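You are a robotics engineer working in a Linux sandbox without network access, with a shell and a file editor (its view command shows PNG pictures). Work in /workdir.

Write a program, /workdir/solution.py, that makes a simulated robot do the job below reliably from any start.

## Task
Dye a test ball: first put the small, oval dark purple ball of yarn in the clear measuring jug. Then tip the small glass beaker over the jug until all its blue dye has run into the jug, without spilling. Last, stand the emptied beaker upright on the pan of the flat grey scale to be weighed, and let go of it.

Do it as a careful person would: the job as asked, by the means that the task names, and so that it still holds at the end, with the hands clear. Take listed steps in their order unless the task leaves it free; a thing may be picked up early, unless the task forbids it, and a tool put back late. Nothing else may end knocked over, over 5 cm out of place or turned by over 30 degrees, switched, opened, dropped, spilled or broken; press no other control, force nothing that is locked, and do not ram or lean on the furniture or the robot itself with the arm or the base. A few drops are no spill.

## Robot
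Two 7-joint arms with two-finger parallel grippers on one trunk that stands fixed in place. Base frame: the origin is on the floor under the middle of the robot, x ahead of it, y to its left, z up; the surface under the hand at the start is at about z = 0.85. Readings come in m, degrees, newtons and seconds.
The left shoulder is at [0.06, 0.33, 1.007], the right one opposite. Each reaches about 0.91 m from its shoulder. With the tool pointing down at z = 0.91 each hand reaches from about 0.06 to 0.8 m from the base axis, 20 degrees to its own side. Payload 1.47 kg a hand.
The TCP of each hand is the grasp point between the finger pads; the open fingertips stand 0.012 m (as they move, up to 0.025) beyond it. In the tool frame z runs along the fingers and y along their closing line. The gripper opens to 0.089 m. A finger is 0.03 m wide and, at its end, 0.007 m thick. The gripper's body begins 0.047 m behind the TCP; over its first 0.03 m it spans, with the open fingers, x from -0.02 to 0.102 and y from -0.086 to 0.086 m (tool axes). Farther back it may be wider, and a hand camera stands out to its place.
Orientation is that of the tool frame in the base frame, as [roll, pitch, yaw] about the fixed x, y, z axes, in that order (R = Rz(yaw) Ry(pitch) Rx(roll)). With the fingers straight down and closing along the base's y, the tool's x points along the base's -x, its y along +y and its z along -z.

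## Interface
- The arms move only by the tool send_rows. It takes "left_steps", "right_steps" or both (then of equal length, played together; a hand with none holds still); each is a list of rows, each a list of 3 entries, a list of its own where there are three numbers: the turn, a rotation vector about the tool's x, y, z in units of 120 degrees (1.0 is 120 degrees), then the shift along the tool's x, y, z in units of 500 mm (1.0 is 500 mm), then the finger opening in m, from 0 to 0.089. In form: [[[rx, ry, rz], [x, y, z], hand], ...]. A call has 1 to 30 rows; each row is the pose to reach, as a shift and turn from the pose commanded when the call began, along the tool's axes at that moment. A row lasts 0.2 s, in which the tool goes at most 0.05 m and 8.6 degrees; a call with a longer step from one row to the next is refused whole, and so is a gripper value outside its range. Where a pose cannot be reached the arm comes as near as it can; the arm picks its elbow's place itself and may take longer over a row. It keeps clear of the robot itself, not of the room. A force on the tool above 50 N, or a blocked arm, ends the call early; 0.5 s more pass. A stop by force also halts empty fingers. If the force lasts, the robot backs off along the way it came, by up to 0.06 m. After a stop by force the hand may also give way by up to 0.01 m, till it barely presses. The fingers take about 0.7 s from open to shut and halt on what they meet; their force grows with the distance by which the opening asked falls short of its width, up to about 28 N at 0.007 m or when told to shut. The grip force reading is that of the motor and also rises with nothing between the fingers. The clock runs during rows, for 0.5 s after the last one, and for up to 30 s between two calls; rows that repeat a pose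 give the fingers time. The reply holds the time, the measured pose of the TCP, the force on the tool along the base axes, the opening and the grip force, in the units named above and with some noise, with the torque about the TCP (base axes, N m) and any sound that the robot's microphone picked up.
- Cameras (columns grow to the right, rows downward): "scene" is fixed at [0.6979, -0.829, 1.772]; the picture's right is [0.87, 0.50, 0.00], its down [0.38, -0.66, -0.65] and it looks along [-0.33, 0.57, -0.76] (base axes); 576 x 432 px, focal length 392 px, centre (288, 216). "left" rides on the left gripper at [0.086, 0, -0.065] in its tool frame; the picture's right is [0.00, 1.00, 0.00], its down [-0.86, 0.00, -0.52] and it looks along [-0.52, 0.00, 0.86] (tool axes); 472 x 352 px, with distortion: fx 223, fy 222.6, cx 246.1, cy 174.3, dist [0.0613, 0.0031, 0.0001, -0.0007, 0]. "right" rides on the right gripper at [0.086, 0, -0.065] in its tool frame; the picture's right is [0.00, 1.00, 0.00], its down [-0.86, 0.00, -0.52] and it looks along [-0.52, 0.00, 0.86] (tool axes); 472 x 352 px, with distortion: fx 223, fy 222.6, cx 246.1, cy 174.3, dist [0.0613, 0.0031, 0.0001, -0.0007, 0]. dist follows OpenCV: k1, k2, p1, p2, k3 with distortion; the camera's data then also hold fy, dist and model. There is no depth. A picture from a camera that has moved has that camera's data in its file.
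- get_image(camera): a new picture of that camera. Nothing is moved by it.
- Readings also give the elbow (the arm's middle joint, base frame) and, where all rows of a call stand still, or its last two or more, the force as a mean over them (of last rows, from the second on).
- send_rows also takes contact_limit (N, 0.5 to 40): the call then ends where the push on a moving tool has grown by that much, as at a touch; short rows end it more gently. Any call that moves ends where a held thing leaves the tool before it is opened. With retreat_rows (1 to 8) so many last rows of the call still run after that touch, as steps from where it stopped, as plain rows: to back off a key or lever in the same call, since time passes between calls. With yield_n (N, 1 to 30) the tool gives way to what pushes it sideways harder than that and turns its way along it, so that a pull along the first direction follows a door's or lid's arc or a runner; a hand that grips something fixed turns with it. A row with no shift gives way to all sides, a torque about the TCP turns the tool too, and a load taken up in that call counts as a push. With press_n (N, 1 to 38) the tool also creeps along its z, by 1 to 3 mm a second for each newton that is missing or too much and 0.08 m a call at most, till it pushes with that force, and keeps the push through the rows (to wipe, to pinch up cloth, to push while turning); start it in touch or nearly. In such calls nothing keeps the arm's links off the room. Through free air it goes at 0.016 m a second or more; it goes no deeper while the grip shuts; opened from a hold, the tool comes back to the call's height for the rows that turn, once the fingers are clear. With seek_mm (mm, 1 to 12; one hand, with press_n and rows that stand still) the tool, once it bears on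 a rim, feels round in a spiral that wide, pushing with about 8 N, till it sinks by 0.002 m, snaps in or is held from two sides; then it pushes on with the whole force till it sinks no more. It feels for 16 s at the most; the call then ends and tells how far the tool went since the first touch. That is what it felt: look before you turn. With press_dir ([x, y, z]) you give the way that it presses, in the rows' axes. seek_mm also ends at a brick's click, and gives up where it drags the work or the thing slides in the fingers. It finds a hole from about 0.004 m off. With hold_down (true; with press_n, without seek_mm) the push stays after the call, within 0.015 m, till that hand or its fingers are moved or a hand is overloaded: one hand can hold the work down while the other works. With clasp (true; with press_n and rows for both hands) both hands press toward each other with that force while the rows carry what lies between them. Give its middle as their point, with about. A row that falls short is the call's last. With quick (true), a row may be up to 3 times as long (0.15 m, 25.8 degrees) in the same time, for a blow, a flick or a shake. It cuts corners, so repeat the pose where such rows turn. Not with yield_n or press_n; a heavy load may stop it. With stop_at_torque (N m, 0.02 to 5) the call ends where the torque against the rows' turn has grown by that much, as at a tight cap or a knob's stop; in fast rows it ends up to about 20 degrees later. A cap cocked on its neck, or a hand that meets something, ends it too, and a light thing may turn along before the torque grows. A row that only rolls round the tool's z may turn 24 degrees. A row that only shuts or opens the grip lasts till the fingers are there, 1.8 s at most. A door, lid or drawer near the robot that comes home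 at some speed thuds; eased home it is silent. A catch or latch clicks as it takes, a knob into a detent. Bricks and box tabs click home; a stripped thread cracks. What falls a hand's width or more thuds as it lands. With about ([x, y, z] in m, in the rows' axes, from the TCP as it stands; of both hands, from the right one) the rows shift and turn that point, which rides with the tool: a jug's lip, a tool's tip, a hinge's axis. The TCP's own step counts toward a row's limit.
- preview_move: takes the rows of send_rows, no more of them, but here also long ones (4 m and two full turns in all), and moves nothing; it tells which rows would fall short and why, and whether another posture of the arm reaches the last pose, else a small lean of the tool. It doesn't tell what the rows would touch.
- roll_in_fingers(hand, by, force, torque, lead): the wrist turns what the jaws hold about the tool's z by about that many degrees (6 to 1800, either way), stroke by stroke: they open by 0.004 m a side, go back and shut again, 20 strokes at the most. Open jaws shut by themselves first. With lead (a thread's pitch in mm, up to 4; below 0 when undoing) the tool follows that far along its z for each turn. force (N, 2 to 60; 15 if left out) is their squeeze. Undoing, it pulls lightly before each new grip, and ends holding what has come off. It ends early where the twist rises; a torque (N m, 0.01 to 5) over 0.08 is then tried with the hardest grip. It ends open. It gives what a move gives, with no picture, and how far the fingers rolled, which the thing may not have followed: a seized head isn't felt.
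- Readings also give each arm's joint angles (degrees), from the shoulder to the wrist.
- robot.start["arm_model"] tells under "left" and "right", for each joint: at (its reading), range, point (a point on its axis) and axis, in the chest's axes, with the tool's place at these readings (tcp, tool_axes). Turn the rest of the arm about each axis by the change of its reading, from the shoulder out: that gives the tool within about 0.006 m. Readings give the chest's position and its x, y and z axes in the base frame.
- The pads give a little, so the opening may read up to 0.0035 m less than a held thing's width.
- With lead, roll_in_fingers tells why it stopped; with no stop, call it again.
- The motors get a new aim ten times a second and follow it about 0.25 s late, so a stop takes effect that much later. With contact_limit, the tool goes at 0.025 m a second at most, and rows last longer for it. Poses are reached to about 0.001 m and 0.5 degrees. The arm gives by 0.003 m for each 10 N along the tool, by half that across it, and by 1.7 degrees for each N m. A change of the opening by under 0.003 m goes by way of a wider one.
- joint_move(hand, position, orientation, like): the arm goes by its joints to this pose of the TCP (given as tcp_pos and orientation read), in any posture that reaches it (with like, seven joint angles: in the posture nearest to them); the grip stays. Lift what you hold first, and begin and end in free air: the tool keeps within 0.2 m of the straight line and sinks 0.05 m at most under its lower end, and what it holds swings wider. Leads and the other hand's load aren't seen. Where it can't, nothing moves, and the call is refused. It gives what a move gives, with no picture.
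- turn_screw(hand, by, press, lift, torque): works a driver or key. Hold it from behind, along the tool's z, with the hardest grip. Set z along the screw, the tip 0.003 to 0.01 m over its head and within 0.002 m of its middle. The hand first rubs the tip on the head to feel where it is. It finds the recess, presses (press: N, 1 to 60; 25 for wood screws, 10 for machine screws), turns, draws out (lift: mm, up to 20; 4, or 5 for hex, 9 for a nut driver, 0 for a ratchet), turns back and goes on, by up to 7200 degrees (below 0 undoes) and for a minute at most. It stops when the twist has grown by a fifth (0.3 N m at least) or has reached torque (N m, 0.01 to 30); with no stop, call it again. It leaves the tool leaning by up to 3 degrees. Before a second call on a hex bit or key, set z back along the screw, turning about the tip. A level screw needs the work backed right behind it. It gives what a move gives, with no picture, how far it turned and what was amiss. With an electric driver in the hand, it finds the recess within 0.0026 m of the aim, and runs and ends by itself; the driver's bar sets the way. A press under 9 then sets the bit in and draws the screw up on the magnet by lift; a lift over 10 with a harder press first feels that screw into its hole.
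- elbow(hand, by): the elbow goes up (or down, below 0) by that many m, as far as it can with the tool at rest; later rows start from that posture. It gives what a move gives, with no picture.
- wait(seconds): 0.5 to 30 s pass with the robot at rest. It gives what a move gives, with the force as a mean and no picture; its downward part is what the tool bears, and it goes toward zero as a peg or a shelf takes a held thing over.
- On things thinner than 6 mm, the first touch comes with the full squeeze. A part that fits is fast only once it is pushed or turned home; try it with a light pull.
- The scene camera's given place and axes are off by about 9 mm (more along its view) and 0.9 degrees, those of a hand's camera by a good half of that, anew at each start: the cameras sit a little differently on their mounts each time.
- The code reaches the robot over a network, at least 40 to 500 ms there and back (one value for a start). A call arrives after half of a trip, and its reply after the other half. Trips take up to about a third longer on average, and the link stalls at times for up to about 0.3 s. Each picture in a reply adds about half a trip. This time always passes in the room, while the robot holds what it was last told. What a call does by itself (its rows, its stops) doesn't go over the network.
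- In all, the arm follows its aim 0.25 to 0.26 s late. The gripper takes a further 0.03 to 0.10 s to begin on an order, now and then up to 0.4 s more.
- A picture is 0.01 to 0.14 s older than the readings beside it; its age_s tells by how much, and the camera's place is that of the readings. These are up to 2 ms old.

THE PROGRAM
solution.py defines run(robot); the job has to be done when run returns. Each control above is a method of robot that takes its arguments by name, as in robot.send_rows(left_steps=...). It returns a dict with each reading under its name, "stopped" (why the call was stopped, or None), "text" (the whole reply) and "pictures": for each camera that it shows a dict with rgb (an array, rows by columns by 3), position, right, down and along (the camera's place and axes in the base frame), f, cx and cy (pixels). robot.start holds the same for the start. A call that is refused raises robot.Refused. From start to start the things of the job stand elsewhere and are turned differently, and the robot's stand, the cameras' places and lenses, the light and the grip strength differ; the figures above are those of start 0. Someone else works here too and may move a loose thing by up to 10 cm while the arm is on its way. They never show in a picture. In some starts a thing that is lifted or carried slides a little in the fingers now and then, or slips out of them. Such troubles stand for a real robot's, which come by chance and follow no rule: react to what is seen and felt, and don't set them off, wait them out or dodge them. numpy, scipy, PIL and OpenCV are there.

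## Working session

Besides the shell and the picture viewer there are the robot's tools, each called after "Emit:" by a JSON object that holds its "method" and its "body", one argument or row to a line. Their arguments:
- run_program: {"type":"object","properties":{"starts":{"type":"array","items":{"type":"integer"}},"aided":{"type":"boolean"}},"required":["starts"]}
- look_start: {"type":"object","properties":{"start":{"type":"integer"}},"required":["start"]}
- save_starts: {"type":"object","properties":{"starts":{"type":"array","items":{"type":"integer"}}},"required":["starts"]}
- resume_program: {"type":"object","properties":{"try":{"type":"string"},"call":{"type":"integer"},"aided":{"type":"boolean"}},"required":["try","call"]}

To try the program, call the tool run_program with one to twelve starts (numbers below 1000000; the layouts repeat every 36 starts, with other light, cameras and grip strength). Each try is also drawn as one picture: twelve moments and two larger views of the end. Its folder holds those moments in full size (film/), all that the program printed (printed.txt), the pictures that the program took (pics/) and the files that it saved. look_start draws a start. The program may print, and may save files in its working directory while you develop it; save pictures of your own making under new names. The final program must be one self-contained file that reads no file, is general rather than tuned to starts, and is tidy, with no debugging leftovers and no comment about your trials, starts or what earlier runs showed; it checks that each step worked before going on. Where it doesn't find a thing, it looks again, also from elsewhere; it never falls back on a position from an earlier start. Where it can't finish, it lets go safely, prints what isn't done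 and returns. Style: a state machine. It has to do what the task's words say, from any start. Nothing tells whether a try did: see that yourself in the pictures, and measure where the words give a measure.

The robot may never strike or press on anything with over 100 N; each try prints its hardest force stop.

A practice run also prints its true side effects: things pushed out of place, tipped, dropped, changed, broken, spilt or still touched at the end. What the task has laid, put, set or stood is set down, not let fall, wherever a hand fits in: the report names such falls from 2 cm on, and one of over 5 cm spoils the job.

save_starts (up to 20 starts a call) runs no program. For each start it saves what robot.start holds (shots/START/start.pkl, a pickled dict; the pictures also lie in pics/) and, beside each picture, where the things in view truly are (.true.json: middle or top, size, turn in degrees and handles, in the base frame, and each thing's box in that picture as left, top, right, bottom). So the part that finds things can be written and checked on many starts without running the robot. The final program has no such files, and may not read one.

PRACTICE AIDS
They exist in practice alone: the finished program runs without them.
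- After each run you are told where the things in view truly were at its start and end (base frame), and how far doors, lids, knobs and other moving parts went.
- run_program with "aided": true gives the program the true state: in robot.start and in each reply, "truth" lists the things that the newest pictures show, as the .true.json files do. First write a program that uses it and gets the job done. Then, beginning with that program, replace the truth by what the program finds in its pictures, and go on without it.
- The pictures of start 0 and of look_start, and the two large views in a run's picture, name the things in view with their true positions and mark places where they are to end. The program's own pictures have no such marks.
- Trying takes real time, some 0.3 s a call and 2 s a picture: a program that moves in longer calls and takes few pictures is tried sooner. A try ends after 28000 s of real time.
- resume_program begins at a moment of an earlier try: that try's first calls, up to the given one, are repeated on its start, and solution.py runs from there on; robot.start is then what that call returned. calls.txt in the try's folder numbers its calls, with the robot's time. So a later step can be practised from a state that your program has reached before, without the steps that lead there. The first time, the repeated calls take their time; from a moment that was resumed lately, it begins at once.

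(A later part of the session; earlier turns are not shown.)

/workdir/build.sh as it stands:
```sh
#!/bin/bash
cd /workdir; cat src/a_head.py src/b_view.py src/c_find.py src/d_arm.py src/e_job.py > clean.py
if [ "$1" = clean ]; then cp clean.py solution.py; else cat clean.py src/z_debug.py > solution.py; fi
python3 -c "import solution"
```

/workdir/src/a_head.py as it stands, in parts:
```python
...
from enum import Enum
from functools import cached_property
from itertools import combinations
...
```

```bash
cd /workdir && sed -n 1,330p src/e_job.py
```

```text
# ---------------------------------------------------------------- the job

class State(Enum):
    """Each state is run by the method of Job that it names, which returns the next state."""
    SURVEY = "survey"
    REACH_BALL = "reach_ball"
    GRASP_BALL = "grasp_ball"
    CARRY_BALL = "carry_ball"
    LOWER_BALL = "lower_ball"
    CHECK_BALL = "check_ball"
    REACH_BEAKER = "reach_beaker"
    GRASP_BEAKER = "grasp_beaker"
    CARRY_DYE = "carry_dye"
    PUT_BACK = "put_back"
    POUR = "pour"
    CHECK_DYE = "check_dye"
    CARRY_BEAKER = "carry_beaker"
    SET_DOWN = "set_down"
    CHECK_BEAKER = "check_beaker"
    RECOVER = "recover"
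    GIVE_UP = "give_up"
    END = "end"


MOST_VISITS = 4
FINDERS = {"ball": find_ball, "jug": find_jug, "beaker": find_beaker, "scale": find_scale}
BALL_WIDTHS, BEAKER_WIDTHS = (0.01, 0.066), (0.06, 0.08)    # what the fingers read on each
BALL_OPENING, BALL_GRIP = 0.076, TABLE + 0.035
BALL_RELEASE = JUG_TOP - 0.022                              # as deep as the knuckles let the fingers into the jug
STANDOFF = 0.095                                            # the open fingers come onto the beaker from this far
TOUCH = 3.0                                                 # newtons
SAME_PLACE, ON_PAN = 0.008, 0.035
LOOKOUTS = {
    "left": [station((0.35, 0.14, 1.26), 180, 110), station((0.45, 0.40, 1.24), 200, 115),
             station((0.48, 0.12, 1.20), 150, 100)],
    "right": [station((0.37, -0.20, 1.26), 180, 112), station((0.55, -0.40, 1.22), 170, 120),
              station((0.46, -0.16, 1.20), 210, 100)],
}


class Job:
    def __init__(self, robot):
        self.robot = robot
        readings = dict(robot.start)
        self.left, self.right = self.hands = [Hand(robot, name, readings) for name in HANDS]
        self.cameras = {name: Camera() for name in CAMERAS}
        self.views = {name: View(self.cameras[name], robot.start["pictures"][name]) for name in CAMERAS}
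        self.surveyed = [self.views[name] for name in HANDS]
        self.things = {}
        self.clutter = None
        self.hold = Hold()
        self.pour_side = 0.0
        self.ball_in_jug = self.emptied = self.dye_in_jug = self.on_scale = False

    def run(self):
        state, visits = State.SURVEY, dict.fromkeys(State, 0)
        while state is not State.END:
            visits[state] += 1
            if visits[state] > MOST_VISITS:
                print(f"{state.value}: tried {MOST_VISITS} times")
                state = State.GIVE_UP
            try:
                state = getattr(self, state.value)()
            except (Trouble, self.robot.Refused) as trouble:
                print(f"{state.value}: {trouble}")
                state = State.END if state is State.GIVE_UP else State.RECOVER
        steps = {"the ball in the jug": self.ball_in_jug, "the dye poured into the jug": self.dye_in_jug,
                 "the beaker standing on the scale": self.on_scale}
        undone = [step for step, done in steps.items() if not done]
        print("Not done: " + ", ".join(undone) if undone else "Done: " + ", ".join(steps))

    # -- looking

    def look(self):
        for name, camera in self.cameras.items():
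            self.views[name] = View(camera, self.robot.get_image(camera=name)["pictures"][name])

    def recalibrate(self, *views):
        calibrate([*views, *self.surveyed], list(self.cameras.values()))

    def sight(self, name):
        """Whether the latest views show a thing; if so, its place is noted."""
        views, before = list(self.views.values()), self.things.get(name)
        if name == "beaker" and self.emptied:
            place = find_empty_beaker(views, before.foot, self.things["scale"])
        else:
            place = FINDERS[name](views)
        if place is None:
            return False
        if before and apart(place.foot, before.foot) < SAME_PLACE and before.yaw_clarity > place.yaw_clarity:
            place = Place(place.foot, before.yaw, before.yaw_clarity)
        self.things[name] = place
        return True

    def search(self, name):
        """Find a thing in the latest views, and failing that from each lookout that a free hand can get to."""
        lookouts = [(hand, LOOKOUTS[hand.name][i]) for i in range(3) for hand in self.hands if hand.opening != SHUT]
        while not self.sight(name):
            if not lookouts:
                raise Trouble(f"the {name} is nowhere to be seen")
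            hand, lookout = lookouts.pop(0)
            if self.strain(hand, hand.route(lookout)) < np.inf:
                hand.follow(hand.route(lookout))
                self.look()
        return self.things[name]

    def as_expected(self, target, *others):
        """Look again; tell whether the target shows where it was and none of the others shows elsewhere."""
        before = dict(self.things)
        self.look()
        seen = [name for name in (target, *others) if self.sight(name)]
        return target in seen and all(apart(self.things[name].foot, before[name].foot) < SAME_PLACE for name in seen)

    def scale_as_expected(self):
        before = self.pan()
        if self.sight("scale"):
            return apart(self.pan(), before) < 2 * SAME_PLACE
        return not scale_has_left(self.views.values(), self.things["scale"])

    def measure_hold(self):
        """Note how the beaker now sits in the fingers."""
        if not self.right.holds(*BEAKER_WIDTHS):
            raise Trouble("the beaker is no longer in the fingers")
        self.hold = find_hold(self.views["right"], self.right.measured()) or self.hold

    def pan(self):
        return self.things["scale"].put([PAN_OFFSET, 0, SCALE_TOP - TABLE])

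    # -- planning

    def posts(self):
        """The mast and the jug with its spout and handle, as upright cylinders."""
        if "jug" not in self.things:
            return [MAST]
        parts = ((0, JUG_RADIUS), (0.02 - JUG_SPOUT_REACH, 0.02), (0.07, 0.014), (JUG_HANDLE_REACH - 0.012, 0.015))
        return [MAST] + [(*self.things["jug"].put([out, 0, 0])[:2], radius, JUG_TOP) for out, radius in parts]

    def strain(self, hand, path):
        """How awkward a path is: 0 with ample room for the joints and round the arm, infinite if it can't be taken."""
        if not path:
            return 0.0
        postures = hand.postures(path)
        if postures is None:
            return np.inf
        links, palm = (np.concatenate(part) for part in zip(*map(hand.spheres, postures[::-2])))
        whole = np.concatenate([links, palm])
        other = self.left if hand is self.right else self.right
        beside = np.concatenate(other.spheres(other.read("joint angles")))
        gaps = [gap_to_posts(whole, self.posts()),
                gap_to_posts(palm, [(*arm.shoulder[:2], 0.07, arm.shoulder[2] + 0.06) for arm in self.hands]),
                (np.linalg.norm(whole[:, None, :3] - beside[:, :3], axis=-1) - whole[:, 3:] - beside[:, 3]).min(),
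                (links[:, 2] - links[:, 3]).min() - TABLE]
        if self.clutter is not None:
            cells = (whole[:, :3] - at_height(AREA_LOW, TABLE)).T / 0.01
            gaps.append((ndimage.map_coordinates(self.clutter, cells, order=1, cval=1.0) - whole[:, 3]).min())
        if "beaker" in self.things and self.right.opening != SHUT:
            beaker = self.things["beaker"].foot
            post = (*beaker[:2], BEAKER_RADIUS + 0.005, beaker[2] + BEAKER_HEIGHT)
            gaps.append(gap_to_posts(whole if hand is self.left else links, [post]))
        if min(gaps) < 0.004:
            return np.inf
        swing = np.abs(np.diff(postures, axis=0, prepend=postures[:1])).max()
        shortfalls = (1 - min(gaps) / 0.04, 1 - hand.play(postures) / 15, swing / 15 - 1)
        return 4 * sum(max(shortfall, 0) ** 2 for shortfall in shortfalls)

    def choose(self, hand, options, path_of, purpose):
        """Of (dislike, option) pairs, the option whose path is best all told and which the robot can follow."""
        queue = sorted((dislike, False, option) for dislike, option in options)
        while queue and queue[0][0] < np.inf:
            cost, rated, option = heappop(queue)
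            if not rated:
                heappush(queue, (cost + self.strain(hand, path_of(*option)), True, option))
            elif hand.reaches(path_of(*option)):
                return option
        raise Trouble(f"no clear way {purpose}")

    # -- moves that several states share

    def watch_jug(self, hand):
        """Take a free hand out of the other's way, to where its camera sees the jug."""
        jug, side = self.things["jug"].foot, np.sign(hand.shoulder[1])

        def path_of(angle, distance):
            point = at_height(jug + distance * heading(side * angle), JUG_TOP + 0.26)
            goal = station(point, 180 + side * angle, 72)
            return hand.route(goal) if np.abs(goal - hand.at).max() > 0.02 else []

        options = [(abs(angle - 75) / 100 + abs(distance - 0.34) * 5, (angle, distance))
                   for angle in (45, 60, 75, 90, 105, 120) for distance in (0.28, 0.34, 0.4)]
        hand.follow(path_of(*self.choose(hand, options, path_of, "to watch the jug")))

    def hover_over_jug(self):
        """Bring the left hand over the jug, turned so that it can also sink to it."""
        hand, jug = self.left, self.things["jug"].foot

        def path_of(turn, pitch, z=JUG_TOP + 0.065):
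            return hand.route(station(at_height(jug, z), hand.facing(jug, turn), pitch), GENTLE)

        options = [(abs(turn - 180) / 200 + abs(pitch - 90) / 20, (turn, pitch))
                   for turn in (120, 150, 180, 210, 240) for pitch in (90, 105, 120)]
        hand.follow(path_of(*self.choose(hand, options, path_of, "to the jug"), TRAVEL))

    def beaker_approach(self, azimuth, pitch):
        """The stations by which the open right hand comes from above, at this pitch, down onto the beaker."""
        grip = Hold().upright_at(self.things["beaker"].foot, azimuth)
        short = shifted_by(grip, -STANDOFF * tool_axes(grip)[:, 2])
        above = station(at_height(short, TRAVEL), azimuth, pitch)
        return [above, (above + short) / 2, short, (short + grip) / 2, grip]

    def carrying(self, goal, detour):
        """A path for the beaker; with a detour it turns near the shoulder, where the wrist has room."""
        hand = self.right
        near = at_height(hand.shoulder + 0.33 * heading(bearing(goal[:3] + hand.at[:3] - 2 * hand.shoulder)), TRAVEL)
        return hand.route(goal, GENTLE, [station(near, *hand.at[3:]), station(near, *goal[3:])] if detour else [])

    def bring_over(self, spot):
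        """Carry the beaker over a spot, turned so that the hand can set it down there and draw back to the robot."""
        hand = self.right

        def path_of(azimuth, detour):
            goal = self.hold.upright_at(spot, azimuth)
            back = shifted_by(goal, -STANDOFF * tool_axes(goal)[:, 2])
            return self.carrying(goal, detour) + sweep(goal, [back, raised_to(back, TRAVEL)], BRISK)

        options = [(abs(hand.facing(spot, turn) - hand.at[3]) / 500 + detour / 2 - heading(turn)[0],
                    (hand.facing(spot, turn), detour)) for turn in range(40, 330, 20) for detour in (False, True)]
        azimuth, detour = self.choose(hand, options, path_of, "to set the beaker down")
        hand.follow(self.carrying(raised_to(self.hold.upright_at(spot, azimuth), TRAVEL), detour))

    def stand_beaker(self, spot):
        """Lower the beaker until the spot under it takes its weight, let go and draw back."""
        hand = self.right
        goal = self.hold.upright_at(spot, hand.at[3])
        hand.move(shifted_by(goal, 0.025 * UP), pace=GENTLE)
        for _ in range(4):
            hand.send(sweep(hand.at, [shifted_by(goal, -0.012 * UP)], CREEP), contact_limit=TOUCH)
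            if hand.load() < 0.45:
                break
        else:
            raise Trouble("nothing takes the beaker's weight")
        self.things["beaker"] = Place(spot)
        hand.grip(OPEN)
        back = shifted_by(hand.at, -STANDOFF * tool_axes(hand.at)[:, 2])
        hand.move(back, raised_to(back, TRAVEL), pace=GENTLE)

    def overlook_pan(self, distance):
        """Point the right hand's camera down at the pan, from this far short of it."""
        hand, pan = self.right, self.pan()

        def path_of(azimuth, nearer, pitch, detour):
            point = pan - nearer * heading(hand.facing(pan, 0)) - distance * heading(azimuth)
            return self.carrying(station(at_height(point, TRAVEL + distance / 3), azimuth, pitch), detour)

        options = [(abs(azimuth - hand.at[3]) / 300 + nearer * 3 + (85 - pitch) / 40 + detour / 2,
                    (azimuth, nearer, pitch, detour))
                   for azimuth in (hand.facing(pan, 40), hand.facing(pan, 300))
                   for nearer in (0.0, 0.04, 0.08, 0.12) for pitch in (70, 85) for detour in (False, True)]
        hand.follow(path_of(*self.choose(hand, options, path_of, "to look at the scale")))
        self.look()

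    # -- states

    def survey(self):
        for hand in sorted(self.hands, key=lambda hand: -abs(hand.at[1])):
            hand.follow(hand.route(LOOKOUTS[hand.name][0]))
        self.look()
        self.surveyed[2:] = self.views.values()
        self.recalibrate()
        for name in [name for name in FINDERS if not self.sight(name)]:
            self.search(name)
        self.clutter = clutter_distances(self.surveyed, self.things)
        return State.REACH_BALL

    def reach_ball(self):
        hand = self.left
        self.search("jug")
        ball = self.search("ball")
        self.watch_jug(self.right)
        hand.opening = BALL_OPENING

        def path_of(azimuth, pitch, z=BALL_GRIP):
            return hand.route(station(at_height(ball.foot, z), azimuth, pitch))

        options = [(abs(azimuth + skew - hand.facing(ball.foot, 180)) / 300 + abs(skew) / 30 + abs(pitch - 90) / 40,
                    (azimuth + skew, pitch))
                   for azimuth in ball.yaw % 180 + np.array([-180, 0, 180, 360])
                   for skew in range(-60, 61, 15) for pitch in (55, 70, 90, 110, 125)]
        hand.follow(path_of(*self.choose(hand, options, path_of, "to the ball"), JUG_TOP + 0.05))
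        return State.GRASP_BALL if self.as_expected("ball", "jug", "beaker") else State.REACH_BALL

    def grasp_ball(self):
        hand = self.left
        for z in (BALL_GRIP + 0.06, BALL_GRIP):
            hand.move(station(at_height(self.things["ball"].foot, z), *hand.at[3:]), contact_limit=TOUCH)
            if not self.as_expected("ball", "jug", "beaker"):
                hand.rise()
                self.look()
                return State.REACH_BALL
        hand.grip(SHUT)
        hand.rise()
        if not hand.holds(*BALL_WIDTHS):
            raise Trouble("the ball is not in the fingers")
        return State.CARRY_BALL

    def carry_ball(self):
        self.search("jug")
        self.watch_jug(self.right)
        self.hover_over_jug()
        return State.LOWER_BALL if self.as_expected("jug") else State.CARRY_BALL

    def lower_ball(self):
        hand = self.left
        for z in (JUG_TOP + 0.055, BALL_RELEASE):
            hand.move(station(at_height(self.things["jug"].foot, z), *hand.at[3:]), contact_limit=TOUCH)
            if not self.as_expected("jug"):
                hand.rise()
                self.look()
                return State.CARRY_BALL
        hand.grip(hand.read("grip_width") + 0.025)
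        hand.rise()
        return State.CHECK_BALL

    def check_ball(self):
        self.hover_over_jug()
        self.left.grip(OPEN)
        if not self.as_expected("jug"):
            self.search("jug")
            self.watch_jug(self.right)
```

```bash
cd /workdir && sed -n 331,800p src/e_job.py; cat sim.py
```

```text
            return State.CHECK_BALL
        view = self.views["left"]
        self.ball_in_jug = share_in_jug(view, purple(view, 0.15), self.things["jug"], 0.025) > 0.1
        return State.REACH_BEAKER if self.ball_in_jug else State.REACH_BALL

    def reach_beaker(self):
        hand = self.right
        self.search("jug")
        self.watch_jug(self.left)
        self.look()
        beaker = self.search("beaker").foot
        self.watch_jug(self.left)

        def path_of(azimuth, pitch):
            above, *down = self.beaker_approach(azimuth, pitch)
            return hand.route(above) + sweep(above, down + [raised_to(down[-1], TRAVEL)], BRISK)

        options = [(abs(turn - 85) / 250 + (pitch == 90) / 20, (hand.facing(beaker, turn), pitch))
                   for turn in range(25, 345, 15) for pitch in (65, 90)]
        hand.follow(hand.route(self.beaker_approach(*self.choose(hand, options, path_of, "to the beaker"))[0]))
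        return State.GRASP_BEAKER if self.as_expected("beaker", "jug") else State.REACH_BEAKER

    def grasp_beaker(self):
        hand = self.right
        azimuth, pitch = hand.at[3:5]
        for step in range(1, 5):
            hand.move(self.beaker_approach(azimuth, pitch)[step], contact_limit=TOUCH)
            if not self.as_expected("beaker", "jug"):
                hand.rise()
                return State.REACH_BEAKER
            if step == 2:    # the table's grain from close by tells the camera's shift from its turn
                self.recalibrate(self.views["right"])
                self.sight("beaker")
        hand.grip(SHUT)
        if not hand.holds(*BEAKER_WIDTHS):
            raise Trouble("the fingers did not close on the beaker")
        self.hold = Hold()
        hand.rise(SLOW)
        self.look()
        return State.CARRY_BEAKER if self.emptied else State.CARRY_DYE

    def carry_dye(self):
        hand = self.right
        self.measure_hold()
        if not self.hold.secure:
            return State.PUT_BACK
        jug = self.search("jug")
        self.watch_jug(self.left)

        def path_of(azimuth, side, detour):
            pouring = self.hold.pouring(jug, azimuth, side)
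            return self.carrying(pouring[0], detour) + pouring

        options = [(abs(hand.facing(jug.foot, turn) - hand.at[3]) / 300 + abs(side) / 100 + detour / 2,
                    (hand.facing(jug.foot, turn), side, detour))
                   for turn in range(40, 330, 20) for side in (-55, -30, 0, 30, 55) for detour in (False, True)]
        azimuth, self.pour_side, detour = self.choose(hand, options, path_of, "to pour")
        hand.follow(self.carrying(raised_to(self.hold.pouring(jug, azimuth, self.pour_side)[0], TRAVEL), detour))
        in_place = self.as_expected("jug")
        self.measure_hold()
        return State.POUR if in_place and self.hold.secure else State.CARRY_DYE

    def put_back(self):
        spot = self.things["beaker"].foot
        self.bring_over(spot)
        self.look()
        self.measure_hold()
        self.stand_beaker(spot)
        return State.REACH_BEAKER

    def pour(self):
        hand, azimuth = self.right, self.right.at[3]
        pouring = self.hold.pouring(self.things["jug"], azimuth, self.pour_side)
        hand.follow(sweep(hand.at, pouring[:1], SLOW) + pouring[1:DRY_ROWS + 1])
        if not self.as_expected("jug"):
            raise Trouble("the jug is no longer under the beaker")
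        self.measure_hold()
        pouring = self.hold.pouring(self.things["jug"], azimuth, self.pour_side)
        hand.follow(sweep(hand.at, [pouring[DRY_ROWS]], SLOW) + pouring[DRY_ROWS + 1:])
        hand.load(DRAIN_SECONDS)
        rises = np.minimum(np.arange(len(pouring)) * 0.001, 0.015)
        hand.follow([shifted_by(pose, rise * UP) for pose, rise in zip(pouring[::-1], rises)])
        return State.CHECK_DYE

    def check_dye(self):
        self.look()
        self.measure_hold()
        view = self.views["right"]
        floor = self.hold.put([circle(radius, 0.003) for radius in (0.01, 0.02, 0.027)], self.right.at)
        self.emptied = view.sample(dye_blue(view), floor)[0].mean() < 0.6
        if not self.emptied:
            return State.CARRY_DYE
        self.dye_in_jug = any(share_in_jug(view, (view.blue > 0.42) & (view.red < -0.2), self.things["jug"], 0.012) > 0.2
                              for view in self.views.values())
        return State.CARRY_BEAKER

    def carry_beaker(self):
        if not self.sight("scale") and not self.scale_as_expected():
            self.overlook_pan(0.15)
            self.search("scale")
        self.bring_over(self.pan())
        return State.SET_DOWN

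    def set_down(self):
        for height in (0.13, 0.04):
            self.right.move(self.hold.upright_at(self.pan() + height * UP, self.right.at[3]), pace=GENTLE)
            self.look()
            self.measure_hold()
            if not self.scale_as_expected():
                return State.CARRY_BEAKER
        self.stand_beaker(self.pan())
        return State.CHECK_BEAKER

    def check_beaker(self):
        self.overlook_pan(0.02)
        self.on_scale = apart(self.search("beaker").foot, self.pan()) < ON_PAN
        return State.END if self.on_scale else State.REACH_BEAKER

    def recover(self):
        """Bring the hands up, and go on from the step that the things in them call for."""
        has_ball, has_beaker = self.left.holds(*BALL_WIDTHS), self.right.holds(*BEAKER_WIDTHS)
        if has_beaker:
            self.right.move(station(at_height(self.right.at, TRAVEL), self.right.at[3], GRIP_PITCH - self.hold.tilt),
                            pace=GENTLE)
        elif self.right.opening == SHUT:
            self.things["beaker"] = Place(at_height(self.right.at, TABLE))
        for hand, full in zip(self.hands, (has_ball, has_beaker)):
            hand.rise()
            if not full and hand.opening != OPEN:
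                hand.grip(OPEN)
        if self.clutter is None:
            return State.SURVEY
        self.look()
        if not self.ball_in_jug:
            if has_ball:
                return State.CARRY_BALL
            on_table = self.sight("ball") and apart(self.things["ball"].foot, self.things["jug"].foot) > JUG_RADIUS
            return State.REACH_BALL if on_table else State.CHECK_BALL
        if has_beaker:
            return State.CARRY_BEAKER if self.emptied else State.CHECK_DYE
        near_pan = self.emptied and apart(self.things["beaker"].foot, self.pan()) < SCALE_LENGTH / 2
        return State.CHECK_BEAKER if near_pan else State.REACH_BEAKER

    def give_up(self):
        """Put what the hands hold back where it was taken from."""
        if self.left.holds(*BALL_WIDTHS):
            spot = at_height(self.things["ball"].foot, BALL_GRIP + 0.005)
            goal = station(spot, self.left.facing(spot, 180))
            self.left.follow(self.left.route(raised_to(goal, TRAVEL), GENTLE))
            self.left.send(sweep(self.left.at, [goal], GENTLE), contact_limit=TOUCH)
            self.left.grip(BALL_OPENING)
        if self.right.holds(*BEAKER_WIDTHS):
            self.put_back()
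        for hand in self.hands:
            hand.rise()
        return State.END


def run(robot):
    Job(robot).run()
# offline stand-in robot: planning feasibility only
import sys,pickle,json,time,types
import numpy as np
import clean as S
from clean import *
def truthof(s):
    T={}
    for c in ('scene','left','right'):
        for t in json.load(open(f'shots/{s}/pics/000_{c}.true.json'))['things']: T[t['name']]=t
    o={}
    t=T['damson yarn ball']; o['ball']=Place(at_height(t['centre'],TABLE),t['yaw']+90)
    t=T['measuring jug']; o['jug']=Place(at_height(np.array(t['centre'])-0.015*heading(t['yaw']),TABLE),t['yaw'])
    t=T['dye beaker']; o['beaker']=Place(at_height(np.array(t['centre'])+0.002*heading(t['yaw']),TABLE),t['yaw'])
    t=T['yarn scale pan']; o['scale']=Place(at_height(np.array(t['top'])-0.018*heading(t['yaw']+90),TABLE),t['yaw']+90)
    return o

class Refused(Exception): pass
class Fake:
    Refused=Refused
    def __init__(f,s,T):
        f.start=pickle.load(open(f'shots/{s}/start.pkl','rb')); f.r={k:v for k,v in f.start.items() if k!='pictures'}; f.T=T
        f.h={n:Hand(f,n,f.r) for n in HANDS}; f.t=0; f.op={n:0.089 for n in HANDS}
        f.cmd={n:(f.h[n].at[:3].copy(),tool_axes(f.h[n].at)) for n in HANDS}
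    def preview_move(f,**k): return {'text':'ok'}
    def wait(f,seconds): f.t+=seconds; f.r['right_mean force']=f.r['left_mean force']=[0,0,0]; return dict(f.r)
    def send_rows(f,**k):
        for n in HANDS:
            if n+'_steps' not in k: continue
            h=f.h[n]; p0,R0=f.cmd[n]; q=np.array(f.r[n+'_joint angles'])
            for rv,sh,op in k[n+'_steps']:
                p=p0+R0@(np.array(sh)*.5); R=R0@rotation(np.array(rv)*120)
                assert np.linalg.norm(p-f.cmd[n][0])<0.05 and np.linalg.norm(rotation_vector(R@f.cmd[n][1].T))<8.6,'step'
                f.cmd[n]=(p,R); f.t+=0.2
                for _ in range(4):
                    tcp,tool,points,axes=h.forward(q)
                    e=np.r_[p-tcp,.3*np.radians(rotation_vector(R@tool.T))]; J=np.vstack([np.cross(axes,tcp-points).T,.3*axes.T])
                    q=q+np.degrees(J.T@np.linalg.solve(J@J.T+1e-5*np.eye(6),e))
            f.t+=0.7
            f.r[n+'_joint angles']=q; f.r[n+'_tcp_pos']=p
            f.r[n+'_orientation']=np.degrees([np.arctan2(R[2,1],R[2,2]),-np.arcsin(R[2,0]),np.arctan2(R[1,0],R[0,0])])
            f.r[n+'_grip_width']=op if op>0.001 else (0.025 if n=='left' else 0.07)
        f.r['stopped']=None; return dict(f.r)
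S.share_in_jug=lambda *a:1
def simulate(s,T=None,verbose=False):
    T=T or truthof(s); f=Fake(s,T); out=[]
    class J(Job):
        def look(j): pass
        def sight(j,name):
            if not(name=='beaker' and j.emptied): j.things[name]=T[name]
            return True
        def measure_hold(j): pass
        def recalibrate(j,*a): pass
        def check_dye(j): j.emptied=j.dye_in_jug=True; return State.CARRY_BEAKER
        def survey(j):
            views=[View(j.cameras[n],f.start['pictures'][n]) for n in CAMERAS]
            for hand in sorted(j.hands,key=lambda hand:-abs(hand.at[1])): hand.follow(hand.route(LOOKOUTS[hand.name][0]))
            j.things=dict(T); j.clutter=CL(s,views)
            return State.REACH_BALL
        def choose(j,hand,options,path_of,purpose):
            t=time.time(); o=Job.choose(j,hand,options,path_of,purpose)
            st=j.strain(hand,path_of(*o))
            if st>0.5 or verbose and 'watch' not in purpose: out.append('%s %s s%.1f %.1fs'%(purpose[3:],np.round(np.array(o,float)).astype(int).tolist(),st,time.time()-t))
            return o
    import io,contextlib
    b=io.StringIO()
    with contextlib.redirect_stdout(b): J(f).run()
    txt=b.getvalue().strip().split('\n')
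    return txt[-1].startswith('Done'),'%3d t=%3.0f %s | %s'%(s,f.t,'; '.join(sorted(set(txt[:-1]))),'; '.join(out[:14]))
def CL(s,views):
    T=truthof(s); grid=table_grid(0.01); o=T['ball'].foot-[0.384,0.23,TABLE]; g=grid-o
    h=np.zeros(grid.shape[:2]); x,y=g[...,0],g[...,1]
    h[(x>0.53)&(y>-0.12)&(y<0.36)]=0.05; h[(x>0.6)&(y>-0.15)&(y<0.36)]=0.12; h[(x>0.77)&(y<-0.25)]=0.12
    h[(x>0.44)&(x<0.8)&(y<-0.57)&(y>-0.7)]=0.055; h[(abs(x-0.485)<0.03)&(abs(y-0.475)<0.14)]=0.055
    h[(abs(x-0.59)<0.12)&(abs(y+0.45)<0.095)]=0.018
    return ndimage.distance_transform_edt(np.arange(0,0.3,0.01)>=h[...,None])*0.01
if __name__=='__main__':
    S.MOST_VISITS=2
    from multiprocessing import Pool
    ss=[int(a) for a in sys.argv[1:]] or range(36)
    with Pool(2) as p:
        for ok,t in p.imap(simulate,ss): print('ok  ' if ok else 'FAIL',t)
```

```bash
cd /workdir && sed -i 's/^from functools import cached_property$/from functools import cached_property\nfrom heapq import heappop, heappush/' src/a_head.py && ./build.sh && time OMP_NUM_THREADS=1 python3 sim.py | grep -v "| *$"
```

```text
real	0m10.981s
user	0m20.549s
sys	0m0.463s
```

```bash
cd /workdir && OMP_NUM_THREADS=1 python3 sim.py | head -40
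```

```text
ok     0 t=107  | 
ok     1 t=105  | 
ok     2 t=105  | 
ok     3 t=105  | 
ok     4 t=107  | 
ok     5 t=109  | 
ok     6 t=108  | 
ok     7 t=105  | 
ok     8 t=105  | 
ok     9 t=105  | 
ok    10 t=106  | 
ok    11 t=105  | 
ok    12 t=106  | 
ok    13 t=106  | 
ok    14 t=104  | 
ok    15 t=107  | 
ok    16 t=105  | 
ok    17 t=109  | 
ok    18 t=104  | 
ok    19 t=104  | 
ok    20 t=109  | 
ok    21 t=105  | 
ok    22 t=106  | 
ok    23 t=107  | 
ok    24 t=107  | 
ok    25 t=106  | 
ok    26 t=106  | 
ok    27 t=104  | 
ok    28 t=106  | 
ok    29 t=106  | 
ok    30 t=110  | 
ok    31 t=106  | 
ok    32 t=105  | 
ok    33 t=105  | 
ok    34 t=110  | 
ok    35 t=107  | 
```

Emit:
{"method": "run_program", "body": {
  "starts": [0,17,27,34,23,44],
  "aided": true
}}

```text
start 0: the program ran to its end; ended at 151 s after 115 calls; force stops 0; side effects: none; picture: runs/012_start0/film.png
truly, at the start (base frame, m): damson yarn ball middle [0.384, 0.23, 0.869], turned -90.0 degrees; measuring jug middle [0.265, -0.119, 0.922], turned 160.0 degrees; dye beaker middle [0.367, -0.368, 0.897], turned -24.0 degrees; yarn scale pan top [0.608, -0.449, 0.868], turned -86.0 degrees
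truly, at the end (base frame, m): damson yarn ball middle [0.269, -0.115, 0.882], turned 4.0 degrees; measuring jug middle [0.265, -0.119, 0.922], turned 160.0 degrees; dye beaker middle [0.603, -0.448, 0.915], turned -81.0 degrees; yarn scale pan top [0.608, -0.449, 0.868], turned -86.0 degrees; yarn scale middle [0.59, -0.45, 0.859], turned -86.0 degrees; yarn scale tare button middle [0.508, -0.511, 0.869], slid to -0.0 (shut 0.0, open 0.002); lint roller drum middle [0.608, -0.599, 0.876], turned to -0.0 degrees (shut 0.0, open 360.0); lint roller middle [0.552, -0.599, 0.876], turned 0.0 degrees; stapler arm middle [0.711, -0.65, 0.891], turned to -0.0 degrees (shut 0.0, open 9.0); stapler middle [0.71, -0.65, 0.866], turned 10.0 degrees; bottle yarn ball middle [0.887, -0.463, 0.895], turned 30.0 degrees; heather yarn ball middle [0.887, -0.557, 0.895], turned 70.0 degrees; ball basket middle [0.93, -0.51, 0.915], turned -90.0 degrees; moss yarn ball middle [0.794, -0.156, 0.879], turned -172.0 degrees; charcoal marl yarn cop middle [0.756, -0.11, 0.925], turned 80.0 degrees; madder yarn ball middle [0.973, -0.416, 0.895], turned -90.0 degrees
truly, parts that move: yarn scale tare button slides from 0 (shut) to 2 (open) mm: -0 at the start, -0 to -0 on the way, -0 at the end; lint roller drum turns from 0 (shut) to 360 (open) degrees: -0 at the start, -0 to -0 on the way, -0 at the end; stapler arm turns from 0 (shut) to 9 (open) degrees: -0 at the start, -0 to -0 on the way, -0 at the end
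Done: the ball in the jug, the dye poured into the jug, the beaker standing on the scale

start 17: the program ran to its end; ended at 161 s after 115 calls; force stops 0; side effects: none; picture: runs/012_start17/film.png
truly, at the start (base frame, m): damson yarn ball middle [0.383, 0.28, 0.869], turned -90.0 degrees; measuring jug middle [0.26, -0.007, 0.922], turned 90.0 degrees; dye beaker middle [0.505, -0.183, 0.897], turned -160.0 degrees; yarn scale pan top [0.608, -0.399, 0.868], turned -86.0 degrees; navy yarn ball middle [0.556, 0.026, 0.873], turned -173.0 degrees
truly, at the end (base frame, m): damson yarn ball middle [0.253, -0.011, 0.882], turned 40.0 degrees; measuring jug middle [0.26, -0.007, 0.922], turned 90.0 degrees; dye beaker middle [0.607, -0.403, 0.915], turned 173.0 degrees; yarn scale pan top [0.608, -0.399, 0.868], turned -86.0 degrees; yarn scale middle [0.59, -0.4, 0.859], turned -86.0 degrees; yarn scale tare button middle [0.508, -0.461, 0.869], slid to -0.0 (shut 0.0, open 0.002); lint roller drum middle [0.608, -0.549, 0.876], turned to -0.0 degrees (shut 0.0, open 360.0); lint roller middle [0.552, -0.549, 0.876], turned 0.0 degrees; stapler arm middle [0.711, -0.6, 0.891], turned to -0.0 degrees (shut 0.0, open 9.0); stapler middle [0.71, -0.6, 0.866], turned 10.0 degrees; bottle yarn ball middle [0.887, -0.413, 0.895], turned 30.0 degrees; heather yarn ball middle [0.887, -0.507, 0.895], turned 70.0 degrees; ball basket middle [0.93, -0.46, 0.915], turned -90.0 degrees; moss yarn ball middle [0.794, -0.106, 0.879], turned -172.0 degrees; gorse yarn ball middle [0.973, -0.46, 0.895], turned -50.0 degrees; madder yarn ball middle [0.973, -0.366, 0.895], turned -90.0 degrees
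truly, parts that move: yarn scale tare button slides from 0 (shut) to 2 (open) mm: -0 at the start, -0 to -0 on the way, -0 at the end; lint roller drum turns from 0 (shut) to 360 (open) degrees: -0 at the start, -0 to -0 on the way, -0 at the end; stapler arm turns from 0 (shut) to 9 (open) degrees: -0 at the start, -0 to -0 on the way, -0 at the end
Done: the ball in the jug, the dye poured into the jug, the beaker standing on the scale

start 27: the program ran to its end; ended at 175 s after 135 calls; force stops 0; side effects: none; picture: runs/012_start27/film.png
truly, at the start (base frame, m): damson yarn ball middle [0.433, 0.23, 0.869], turned -90.0 degrees; measuring jug middle [0.477, 0.042, 0.922], turned 95.0 degrees; dye beaker middle [0.441, -0.146, 0.897], turned 69.0 degrees; yarn scale pan top [0.658, -0.449, 0.868], turned -86.0 degrees
truly, at the end (base frame, m): damson yarn ball middle [0.483, 0.05, 0.882], turned 78.0 degrees; measuring jug middle [0.477, 0.042, 0.922], turned 95.0 degrees; dye beaker middle [0.659, -0.448, 0.915], turned -16.0 degrees; yarn scale pan top [0.658, -0.449, 0.868], turned -86.0 degrees; yarn scale middle [0.64, -0.45, 0.859], turned -86.0 degrees; yarn scale tare button middle [0.558, -0.511, 0.869], slid to -0.0 (shut 0.0, open 0.002); lint roller drum middle [0.658, -0.599, 0.876], turned to -0.0 degrees (shut 0.0, open 360.0); lint roller middle [0.602, -0.599, 0.876], turned 0.0 degrees; stapler arm middle [0.761, -0.65, 0.891], turned to -0.0 degrees (shut 0.0, open 9.0); stapler middle [0.76, -0.65, 0.866], turned 10.0 degrees; bottle yarn ball middle [0.937, -0.463, 0.895], turned 30.0 degrees; heather yarn ball middle [0.937, -0.557, 0.895], turned 70.0 degrees; rust yarn cop middle [0.535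, 0.475, 0.876], turned 83.0 degrees; threaded madder yarn cop middle [0.7, -0.84, 1.018], turned -90.0 degrees; ball basket middle [0.98, -0.51, 0.915], turned -90.0 degrees; moss yarn ball middle [0.844, -0.156, 0.879], turned -172.0 degrees
truly, parts that move: yarn scale tare button slides from 0 (shut) to 2 (open) mm: -0 at the start, -0 to -0 on the way, -0 at the end; lint roller drum turns from 0 (shut) to 360 (open) degrees: -0 at the start, -0 to -0 on the way, -0 at the end; stapler arm turns from 0 (shut) to 9 (open) degrees: -0 at the start, -0 to -0 on the way, -0 at the end
Done: the ball in the jug, the dye poured into the jug, the beaker standing on the scale

start 34: the program ran to its end; ended at 156 s after 116 calls; force stops 0; side effects: none; picture: runs/012_start34/film.png
truly, at the start (base frame, m): damson yarn ball middle [0.434, 0.28, 0.869], turned -90.0 degrees; measuring jug middle [0.465, -0.029, 0.922], turned 174.0 degrees; dye beaker middle [0.312, 0.034, 0.897], turned -175.0 degrees; yarn scale pan top [0.658, -0.399, 0.868], turned -86.0 degrees
truly, at the end (base frame, m): damson yarn ball middle [0.481, -0.045, 0.882], turned 55.0 degrees; measuring jug middle [0.465, -0.029, 0.922], turned 174.0 degrees; dye beaker middle [0.659, -0.397, 0.915], turned -149.0 degrees; yarn scale pan top [0.658, -0.399, 0.868], turned -86.0 degrees; yarn scale middle [0.64, -0.4, 0.859], turned -86.0 degrees; yarn scale tare button middle [0.558, -0.461, 0.869], slid to -0.0 (shut 0.0, open 0.002); lint roller drum middle [0.658, -0.549, 0.876], turned to -0.0 degrees (shut 0.0, open 360.0); lint roller middle [0.602, -0.549, 0.876], turned 0.0 degrees; stapler arm middle [0.761, -0.6, 0.891], turned to -0.0 degrees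 (shut 0.0, open 9.0); stapler middle [0.76, -0.6, 0.866], turned 10.0 degrees; bottle yarn ball middle [0.937, -0.413, 0.895], turned 30.0 degrees; heather yarn ball middle [0.937, -0.507, 0.895], turned 70.0 degrees; ball basket middle [0.98, -0.46, 0.915], turned -90.0 degrees; moss yarn ball middle [0.844, -0.106, 0.879], turned -172.0 degrees; charcoal marl yarn cop middle [0.806, -0.06, 0.925], turned 80.0 degrees; threaded madder yarn cop middle [0.7, -0.79, 1.018], turned -90.0 degrees
truly, parts that move: yarn scale tare button slides from 0 (shut) to 2 (open) mm: -0 at the start, -0 to -0 on the way, -0 at the end; lint roller drum turns from 0 (shut) to 360 (open) degrees: -0 at the start, -0 to -0 on the way, -0 at the end; stapler arm turns from 0 (shut) to 9 (open) degrees: -0 at the start, -0 to -0 on the way, -0 at the end
Done: the ball in the jug, the dye poured into the jug, the beaker standing on the scale

start 23: the program ran to its end; ended at 161 s after 121 calls; force stops 0; side effects: none; picture: runs/012_start23/film.png
truly, at the start (base frame, m): damson yarn ball middle [0.384, 0.33, 0.869], turned -90.0 degrees; measuring jug middle [0.239, 0.062, 0.922], turned 78.0 degrees; dye beaker middle [0.398, -0.225, 0.897], turned -89.0 degrees; yarn scale pan top [0.608, -0.349, 0.868], turned -86.0 degrees; navy yarn ball middle [0.556, 0.076, 0.873], turned -173.0 degrees
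truly, at the end (base frame, m): damson yarn ball middle [0.242, 0.062, 0.882], turned -102.0 degrees; measuring jug middle [0.239, 0.062, 0.922], turned 78.0 degrees; dye beaker middle [0.613, -0.349, 0.915], turned -157.0 degrees; yarn scale pan top [0.608, -0.349, 0.868], turned -86.0 degrees; yarn scale middle [0.59, -0.35, 0.859], turned -86.0 degrees; yarn scale tare button middle [0.508, -0.411, 0.869], slid to -0.0 (shut 0.0, open 0.002); lint roller drum middle [0.608, -0.499, 0.876], turned to -0.0 degrees (shut 0.0, open 360.0); lint roller middle [0.552, -0.499, 0.876], turned 0.0 degrees; stapler arm middle [0.711, -0.55, 0.891], turned to -0.0 degrees (shut 0.0, open 9.0); stapler middle [0.71, -0.55, 0.866], turned 10.0 degrees; bottle yarn ball middle [0.887, -0.363, 0.895], turned 30.0 degrees; heather yarn ball middle [0.887, -0.457, 0.895], turned 70.0 degrees; ball basket middle [0.93, -0.41, 0.915], turned -90.0 degrees; moss yarn ball middle [0.794, -0.056, 0.879], turned -172.0 degrees; gorse yarn ball middle [0.973, -0.41, 0.895], turned -50.0 degrees; madder yarn ball middle [0.973, -0.316, 0.895], turned -90.0 degrees
truly, parts that move: yarn scale tare button slides from 0 (shut) to 2 (open) mm: -0 at the start, -0 to -0 on the way, -0 at the end; lint roller drum turns from 0 (shut) to 360 (open) degrees: -0 at the start, -0 to -0 on the way, -0 at the end; stapler arm turns from 0 (shut) to 9 (open) degrees: -0 at the start, -0 to -0 on the way, -0 at the end
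carry_beaker: the right hand's move ended early: it fell short
Done: the ball in the jug, the dye poured into the jug, the beaker standing on the scale

start 44: the program ran to its end; ended at 179 s after 115 calls; force stops 0; side effects: none; picture: runs/012_start44/film.png
truly, at the start (base frame, m): damson yarn ball middle [0.434, 0.23, 0.869], turned -90.0 degrees; measuring jug middle [0.341, 0.015, 0.922], turned 19.0 degrees; dye beaker middle [0.353, -0.263, 0.897], turned 34.0 degrees; yarn scale pan top [0.658, -0.449, 0.868], turned -86.0 degrees
truly, at the end (base frame, m): damson yarn ball middle [0.322, 0.022, 0.882], turned 33.0 degrees; measuring jug middle [0.341, 0.015, 0.922], turned 19.0 degrees; dye beaker middle [0.659, -0.446, 0.915], turned -38.0 degrees; yarn scale pan top [0.658, -0.449, 0.868], turned -86.0 degrees; yarn scale middle [0.64, -0.45, 0.859], turned -86.0 degrees; yarn scale tare button middle [0.558, -0.511, 0.869], slid to -0.0 (shut 0.0, open 0.002); lint roller drum middle [0.658, -0.599, 0.876], turned to -0.0 degrees (shut 0.0, open 360.0); lint roller middle [0.602, -0.599, 0.876], turned 0.0 degrees; stapler arm middle [0.761, -0.65, 0.891], turned to -0.0 degrees (shut 0.0, open 9.0); stapler middle [0.76, -0.65, 0.866], turned 10.0 degrees; bottle yarn ball middle [0.937, -0.463, 0.895], turned 30.0 degrees; heather yarn ball middle [0.937, -0.557, 0.895], turned 70.0 degrees; ball basket middle [0.98, -0.51, 0.915], turned -90.0 degrees; rust yarn cop middle [0.535, 0.475, 0.876], turned 83.0 degrees; moss yarn ball middle [0.844, -0.156, 0.879], turned -172.0 degrees; charcoal marl yarn cop middle [0.806, -0.11, 0.925], turned 80.0 degrees
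truly, parts that move: yarn scale tare button slides from 0 (shut) to 2 (open) mm: -0 at the start, -0 to -0 on the way, -0 at the end; lint roller drum turns from 0 (shut) to 360 (open) degrees: -0 at the start, -0 to -0 on the way, -0 at the end; stapler arm turns from 0 (shut) to 9 (open) degrees: -0 at the start, -0 to -0 on the way, -0 at the end
Done: the ball in the jug, the dye poured into the jug, the beaker standing on the scale
```

```bash
cd /workdir && cut -c1-190 runs/012_start27/log.txt | grep -v " left [0-9]\| right [0-9]"
```

```text
  13.6 survey        find ball pic 5 ([0.4334, 0.2294, 0.85], 180, 0.0) 0.0s
  13.6 survey        find jug pic 5 ([0.477, 0.025, 0.85], 94, 0.85) 1.2s
  13.6 survey        find beaker pic 5 ([0.4417, -0.1466, 0.85], 93, 0.0) 0.1s
  13.6 survey        find scale pic 5 ([0.6411, -0.4507, 0.85], 5, 0.0) 0.0s
  13.6 reach_ball    find jug pic 5 ([0.477, 0.025, 0.85], 94, 0.85) 1.2s
  13.6 reach_ball    find ball pic 5 ([0.4334, 0.2294, 0.85], 180, 0.0) 0.0s
  13.6 reach_ball    choose to watch the jug [90.0, 0.34] strain 0.00 0.0s
  22.1 reach_ball    choose to the ball [180.05, 90.0] strain 0.24 0.0s
  24.9 reach_ball    find ball pic 8 ([0.4335, 0.2299, 0.85], 180, 0.0) 0.0s
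  24.9 reach_ball    find jug pic 8 ([0.479, 0.0275, 0.85], 302, 0.09) 1.0s
  24.9 reach_ball    find beaker pic 8 ([0.4416, -0.1446, 0.85], 96, 0.0) 0.0s
  31.0 grasp_ball    find ball pic 11 ([0.4332, 0.2304, 0.85], 180, 0.0) 0.1s
  31.0 grasp_ball    find jug pic 11 ([0.479, 0.0265, 0.85], 90, 0.37) 1.1s
  31.0 grasp_ball    find beaker pic 11 ([0.4417, -0.1445, 0.85], 95, 0.0) 0.0s
  35.7 grasp_ball    find ball pic 14 ([0.4331, 0.2304, 0.85], 180, 0.0) 0.0s
  35.7 grasp_ball    find jug pic 14 ([0.478, 0.023, 0.85], 90, 0.26) 1.1s
  35.7 grasp_ball    find beaker pic 14 ([0.4415, -0.1451, 0.85], 100, 0.0) 0.0s
  42.1 carry_ball    find jug pic 14 ([0.478, 0.023, 0.85], 90, 0.26) 1.0s
  42.1 carry_ball    choose to watch the jug [90.0, 0.34] strain 0.00 0.0s
  42.1 carry_ball    choose to the jug [180.0, 90.0] strain 0.00 0.0s
  46.3 carry_ball    TRUE moved damson yarn ball [0.479, 0.022, 1.088] -127.0 90
  46.3 carry_ball    find jug pic 17 ([0.477, 0.0255, 0.85], 94, 0.42) 1.3s
  50.8 lower_ball    TRUE moved damson yarn ball [0.478, 0.025, 1.033] -127.0 90
  50.8 lower_ball    find jug pic 20 ([0.4775, 0.0265, 0.85], 94, 0.37) 1.2s
  56.2 lower_ball    TRUE moved damson yarn ball [0.479, 0.026, 0.958] -127.0 90
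  56.2 lower_ball    find jug pic 23 ([0.477, 0.0255, 0.85], 94, 0.23) 1.1s
  61.3 check_ball    choose to the jug [180.0, 90.0] strain 0.00 0.0s
  64.0 check_ball    TRUE moved damson yarn ball [0.476, 0.035, 0.873] -119.0 90
  64.0 check_ball    find jug pic 26 ([0.4775, 0.0255, 0.85], 94, 0.58) 1.2s
  64.0 check_ball    share 0.55
  64.0 reach_beaker  find jug pic 26 ([0.4775, 0.0255, 0.85], 94, 0.58) 1.2s
  64.0 reach_beaker  choose to watch the jug [90.0, 0.34] strain 0.00 0.0s
  71.8 reach_beaker  find beaker pic 29 ([0.4413, -0.1454, 0.85], 109, 0.0) 0.0s
  71.8 reach_beaker  choose to watch the jug [90.0, 0.34] strain 0.00 0.0s
  71.8 reach_beaker  choose to the beaker [110.84, 65.0] strain 0.00 0.0s
  74.4 reach_beaker  find beaker pic 32 ([0.4416, -0.1453, 0.85], 129, 0.0) 0.0s
  74.4 reach_beaker  find jug pic 32 ([0.478, 0.026, 0.85], 94, 0.28) 1.1s
  79.0 grasp_beaker  find beaker pic 35 None 0.0s
  79.0 grasp_beaker  find jug pic 35 ([0.478, 0.025, 0.85], 108, 0.12) 1.3s
  82.4 reach_beaker  find jug pic 35 ([0.478, 0.025, 0.85], 108, 0.12) 1.2s
  82.4 reach_beaker  choose to watch the jug [90.0, 0.34] strain 0.00 0.0s
  82.4 reach_beaker  find beaker pic 38 None 0.0s
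  88.1 reach_beaker  find beaker pic 41 ([0.4421, -0.1466, 0.85], 83, 0.0) 0.0s
  88.1 reach_beaker  choose to watch the jug [90.0, 0.34] strain 0.00 0.0s
  92.4 reach_beaker  choose to the beaker [110.65, 65.0] strain 0.00 0.0s
  94.0 reach_beaker  find beaker pic 44 ([0.442, -0.1454, 0.85], 120, 0.0) 0.0s
  94.0 reach_beaker  find jug pic 44 ([0.478, 0.0255, 0.85], 94, 0.33) 1.1s
  98.5 grasp_beaker  find beaker pic 47 ([0.4425, -0.144, 0.85], 97, 0.0) 0.0s
  98.5 grasp_beaker  find jug pic 47 ([0.4785, 0.0255, 0.85], 108, 0.17) 1.2s
 103.3 grasp_beaker  find beaker pic 50 ([0.4421, -0.1437, 0.85], 133, 0.0) 0.0s
 103.3 grasp_beaker  find jug pic 50 ([0.477, 0.0245, 0.85], 108, 0.21) 1.3s
 103.3 grasp_beaker  find beaker pic 50 ([0.442, -0.1451, 0.85], 121, 0.0) 0.0s
 109.2 grasp_beaker  find beaker pic 53 ([0.4422, -0.1448, 0.85], 112, 0.0) 0.0s
 109.2 grasp_beaker  find jug pic 53 ([0.4765, 0.025, 0.85], 96, 0.21) 1.4s
 113.5 grasp_beaker  find beaker pic 56 ([0.4426, -0.1452, 0.85], 110, 0.0) 0.0s
 113.5 grasp_beaker  find jug pic 56 ([0.4765, 0.024, 0.85], 94, 0.27) 1.4s
 122.5 grasp_beaker  TRUE hold [0.0054, -0.0003, -0.0708] 0
 122.5 carry_dye     find hold pic 59 [0.0036, 0.0688, 1.875] 0.3s
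 122.5 carry_dye     find jug pic 59 ([0.4785, 0.023, 0.85], 94, 0.26) 1.3s
 122.5 carry_dye     choose to watch the jug [90.0, 0.34] strain 0.00 0.0s
 122.5 carry_dye     choose to pour [120.16, 0.0, 0.0] strain 0.03 0.1s
 127.2 carry_dye     TRUE hold [0.0075, 0.0001, -0.0703] 2
 127.2 carry_dye     find jug pic 62 ([0.477, 0.025, 0.85], 94, 0.21) 1.2s
 127.2 carry_dye     find hold pic 62 [0.0044, 0.0682, 1.125] 0.2s
 132.6 pour          TRUE hold [-0.0098, -0.0005, -0.069] 39
 132.6 pour          find jug pic 65 ([0.4765, 0.024, 0.85], 108, 0.28) 1.2s
 132.6 pour          find hold pic 65 [0.0044, 0.0693, 1.125] 0.3s
 143.3 pour          wait [0.16, 0.02, 0.02] [-0.04, 0.04, -1.1]
 150.7 check_dye     TRUE moved damson yarn ball [0.483, 0.05, 0.882] 78.0 90
 150.7 check_dye     TRUE hold [0.0055, -0.0003, -0.0718] 2
 150.7 check_dye     find hold pic 68 [0.0025, 0.07, 0.375] 0.2s
 150.7 check_dye     share 0.27
 150.7 carry_beaker  find scale pic 68 None 0.0s
 150.7 carry_beaker  find scale pic 68 None 0.0s
 150.7 carry_beaker  choose to set the beaker down [28.75, 0.0] strain 0.14 0.0s
 158.7 set_down      TRUE hold [0.0036, 0.0, -0.0795] 6
 158.7 set_down      find hold pic 71 [-0.0016, 0.0783, -7.125] 0.3s
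 158.7 set_down      find scale pic 71 None 0.0s
 161.2 set_down      TRUE hold [-0.001, -0.0003, -0.0796] 1
 161.2 set_down      find hold pic 74 [-0.002, 0.077, -4.5] 0.3s
 161.2 set_down      find scale pic 74 None 0.0s
 165.8 set_down      !! stopped in row 11 (right hand): the force on the tool changed by as much as was asked; the commanded pose now lies on the row's line, as far
 167.4 set_down      wait [0.01, -0.28, 0.01] [-0.19, 0.03, 0.44]
 172.0 check_beaker  choose to look at the scale [28.75, 0.0, 85.0, 0.0] strain 0.00 0.0s
 175.0 check_beaker  TRUE moved dye beaker [0.659, -0.448, 0.915] -16.0 0
 175.0 check_beaker  find empty pic 77 ([0.66, -0.4493, 0.868], 0, 0.0) 0.4s
```

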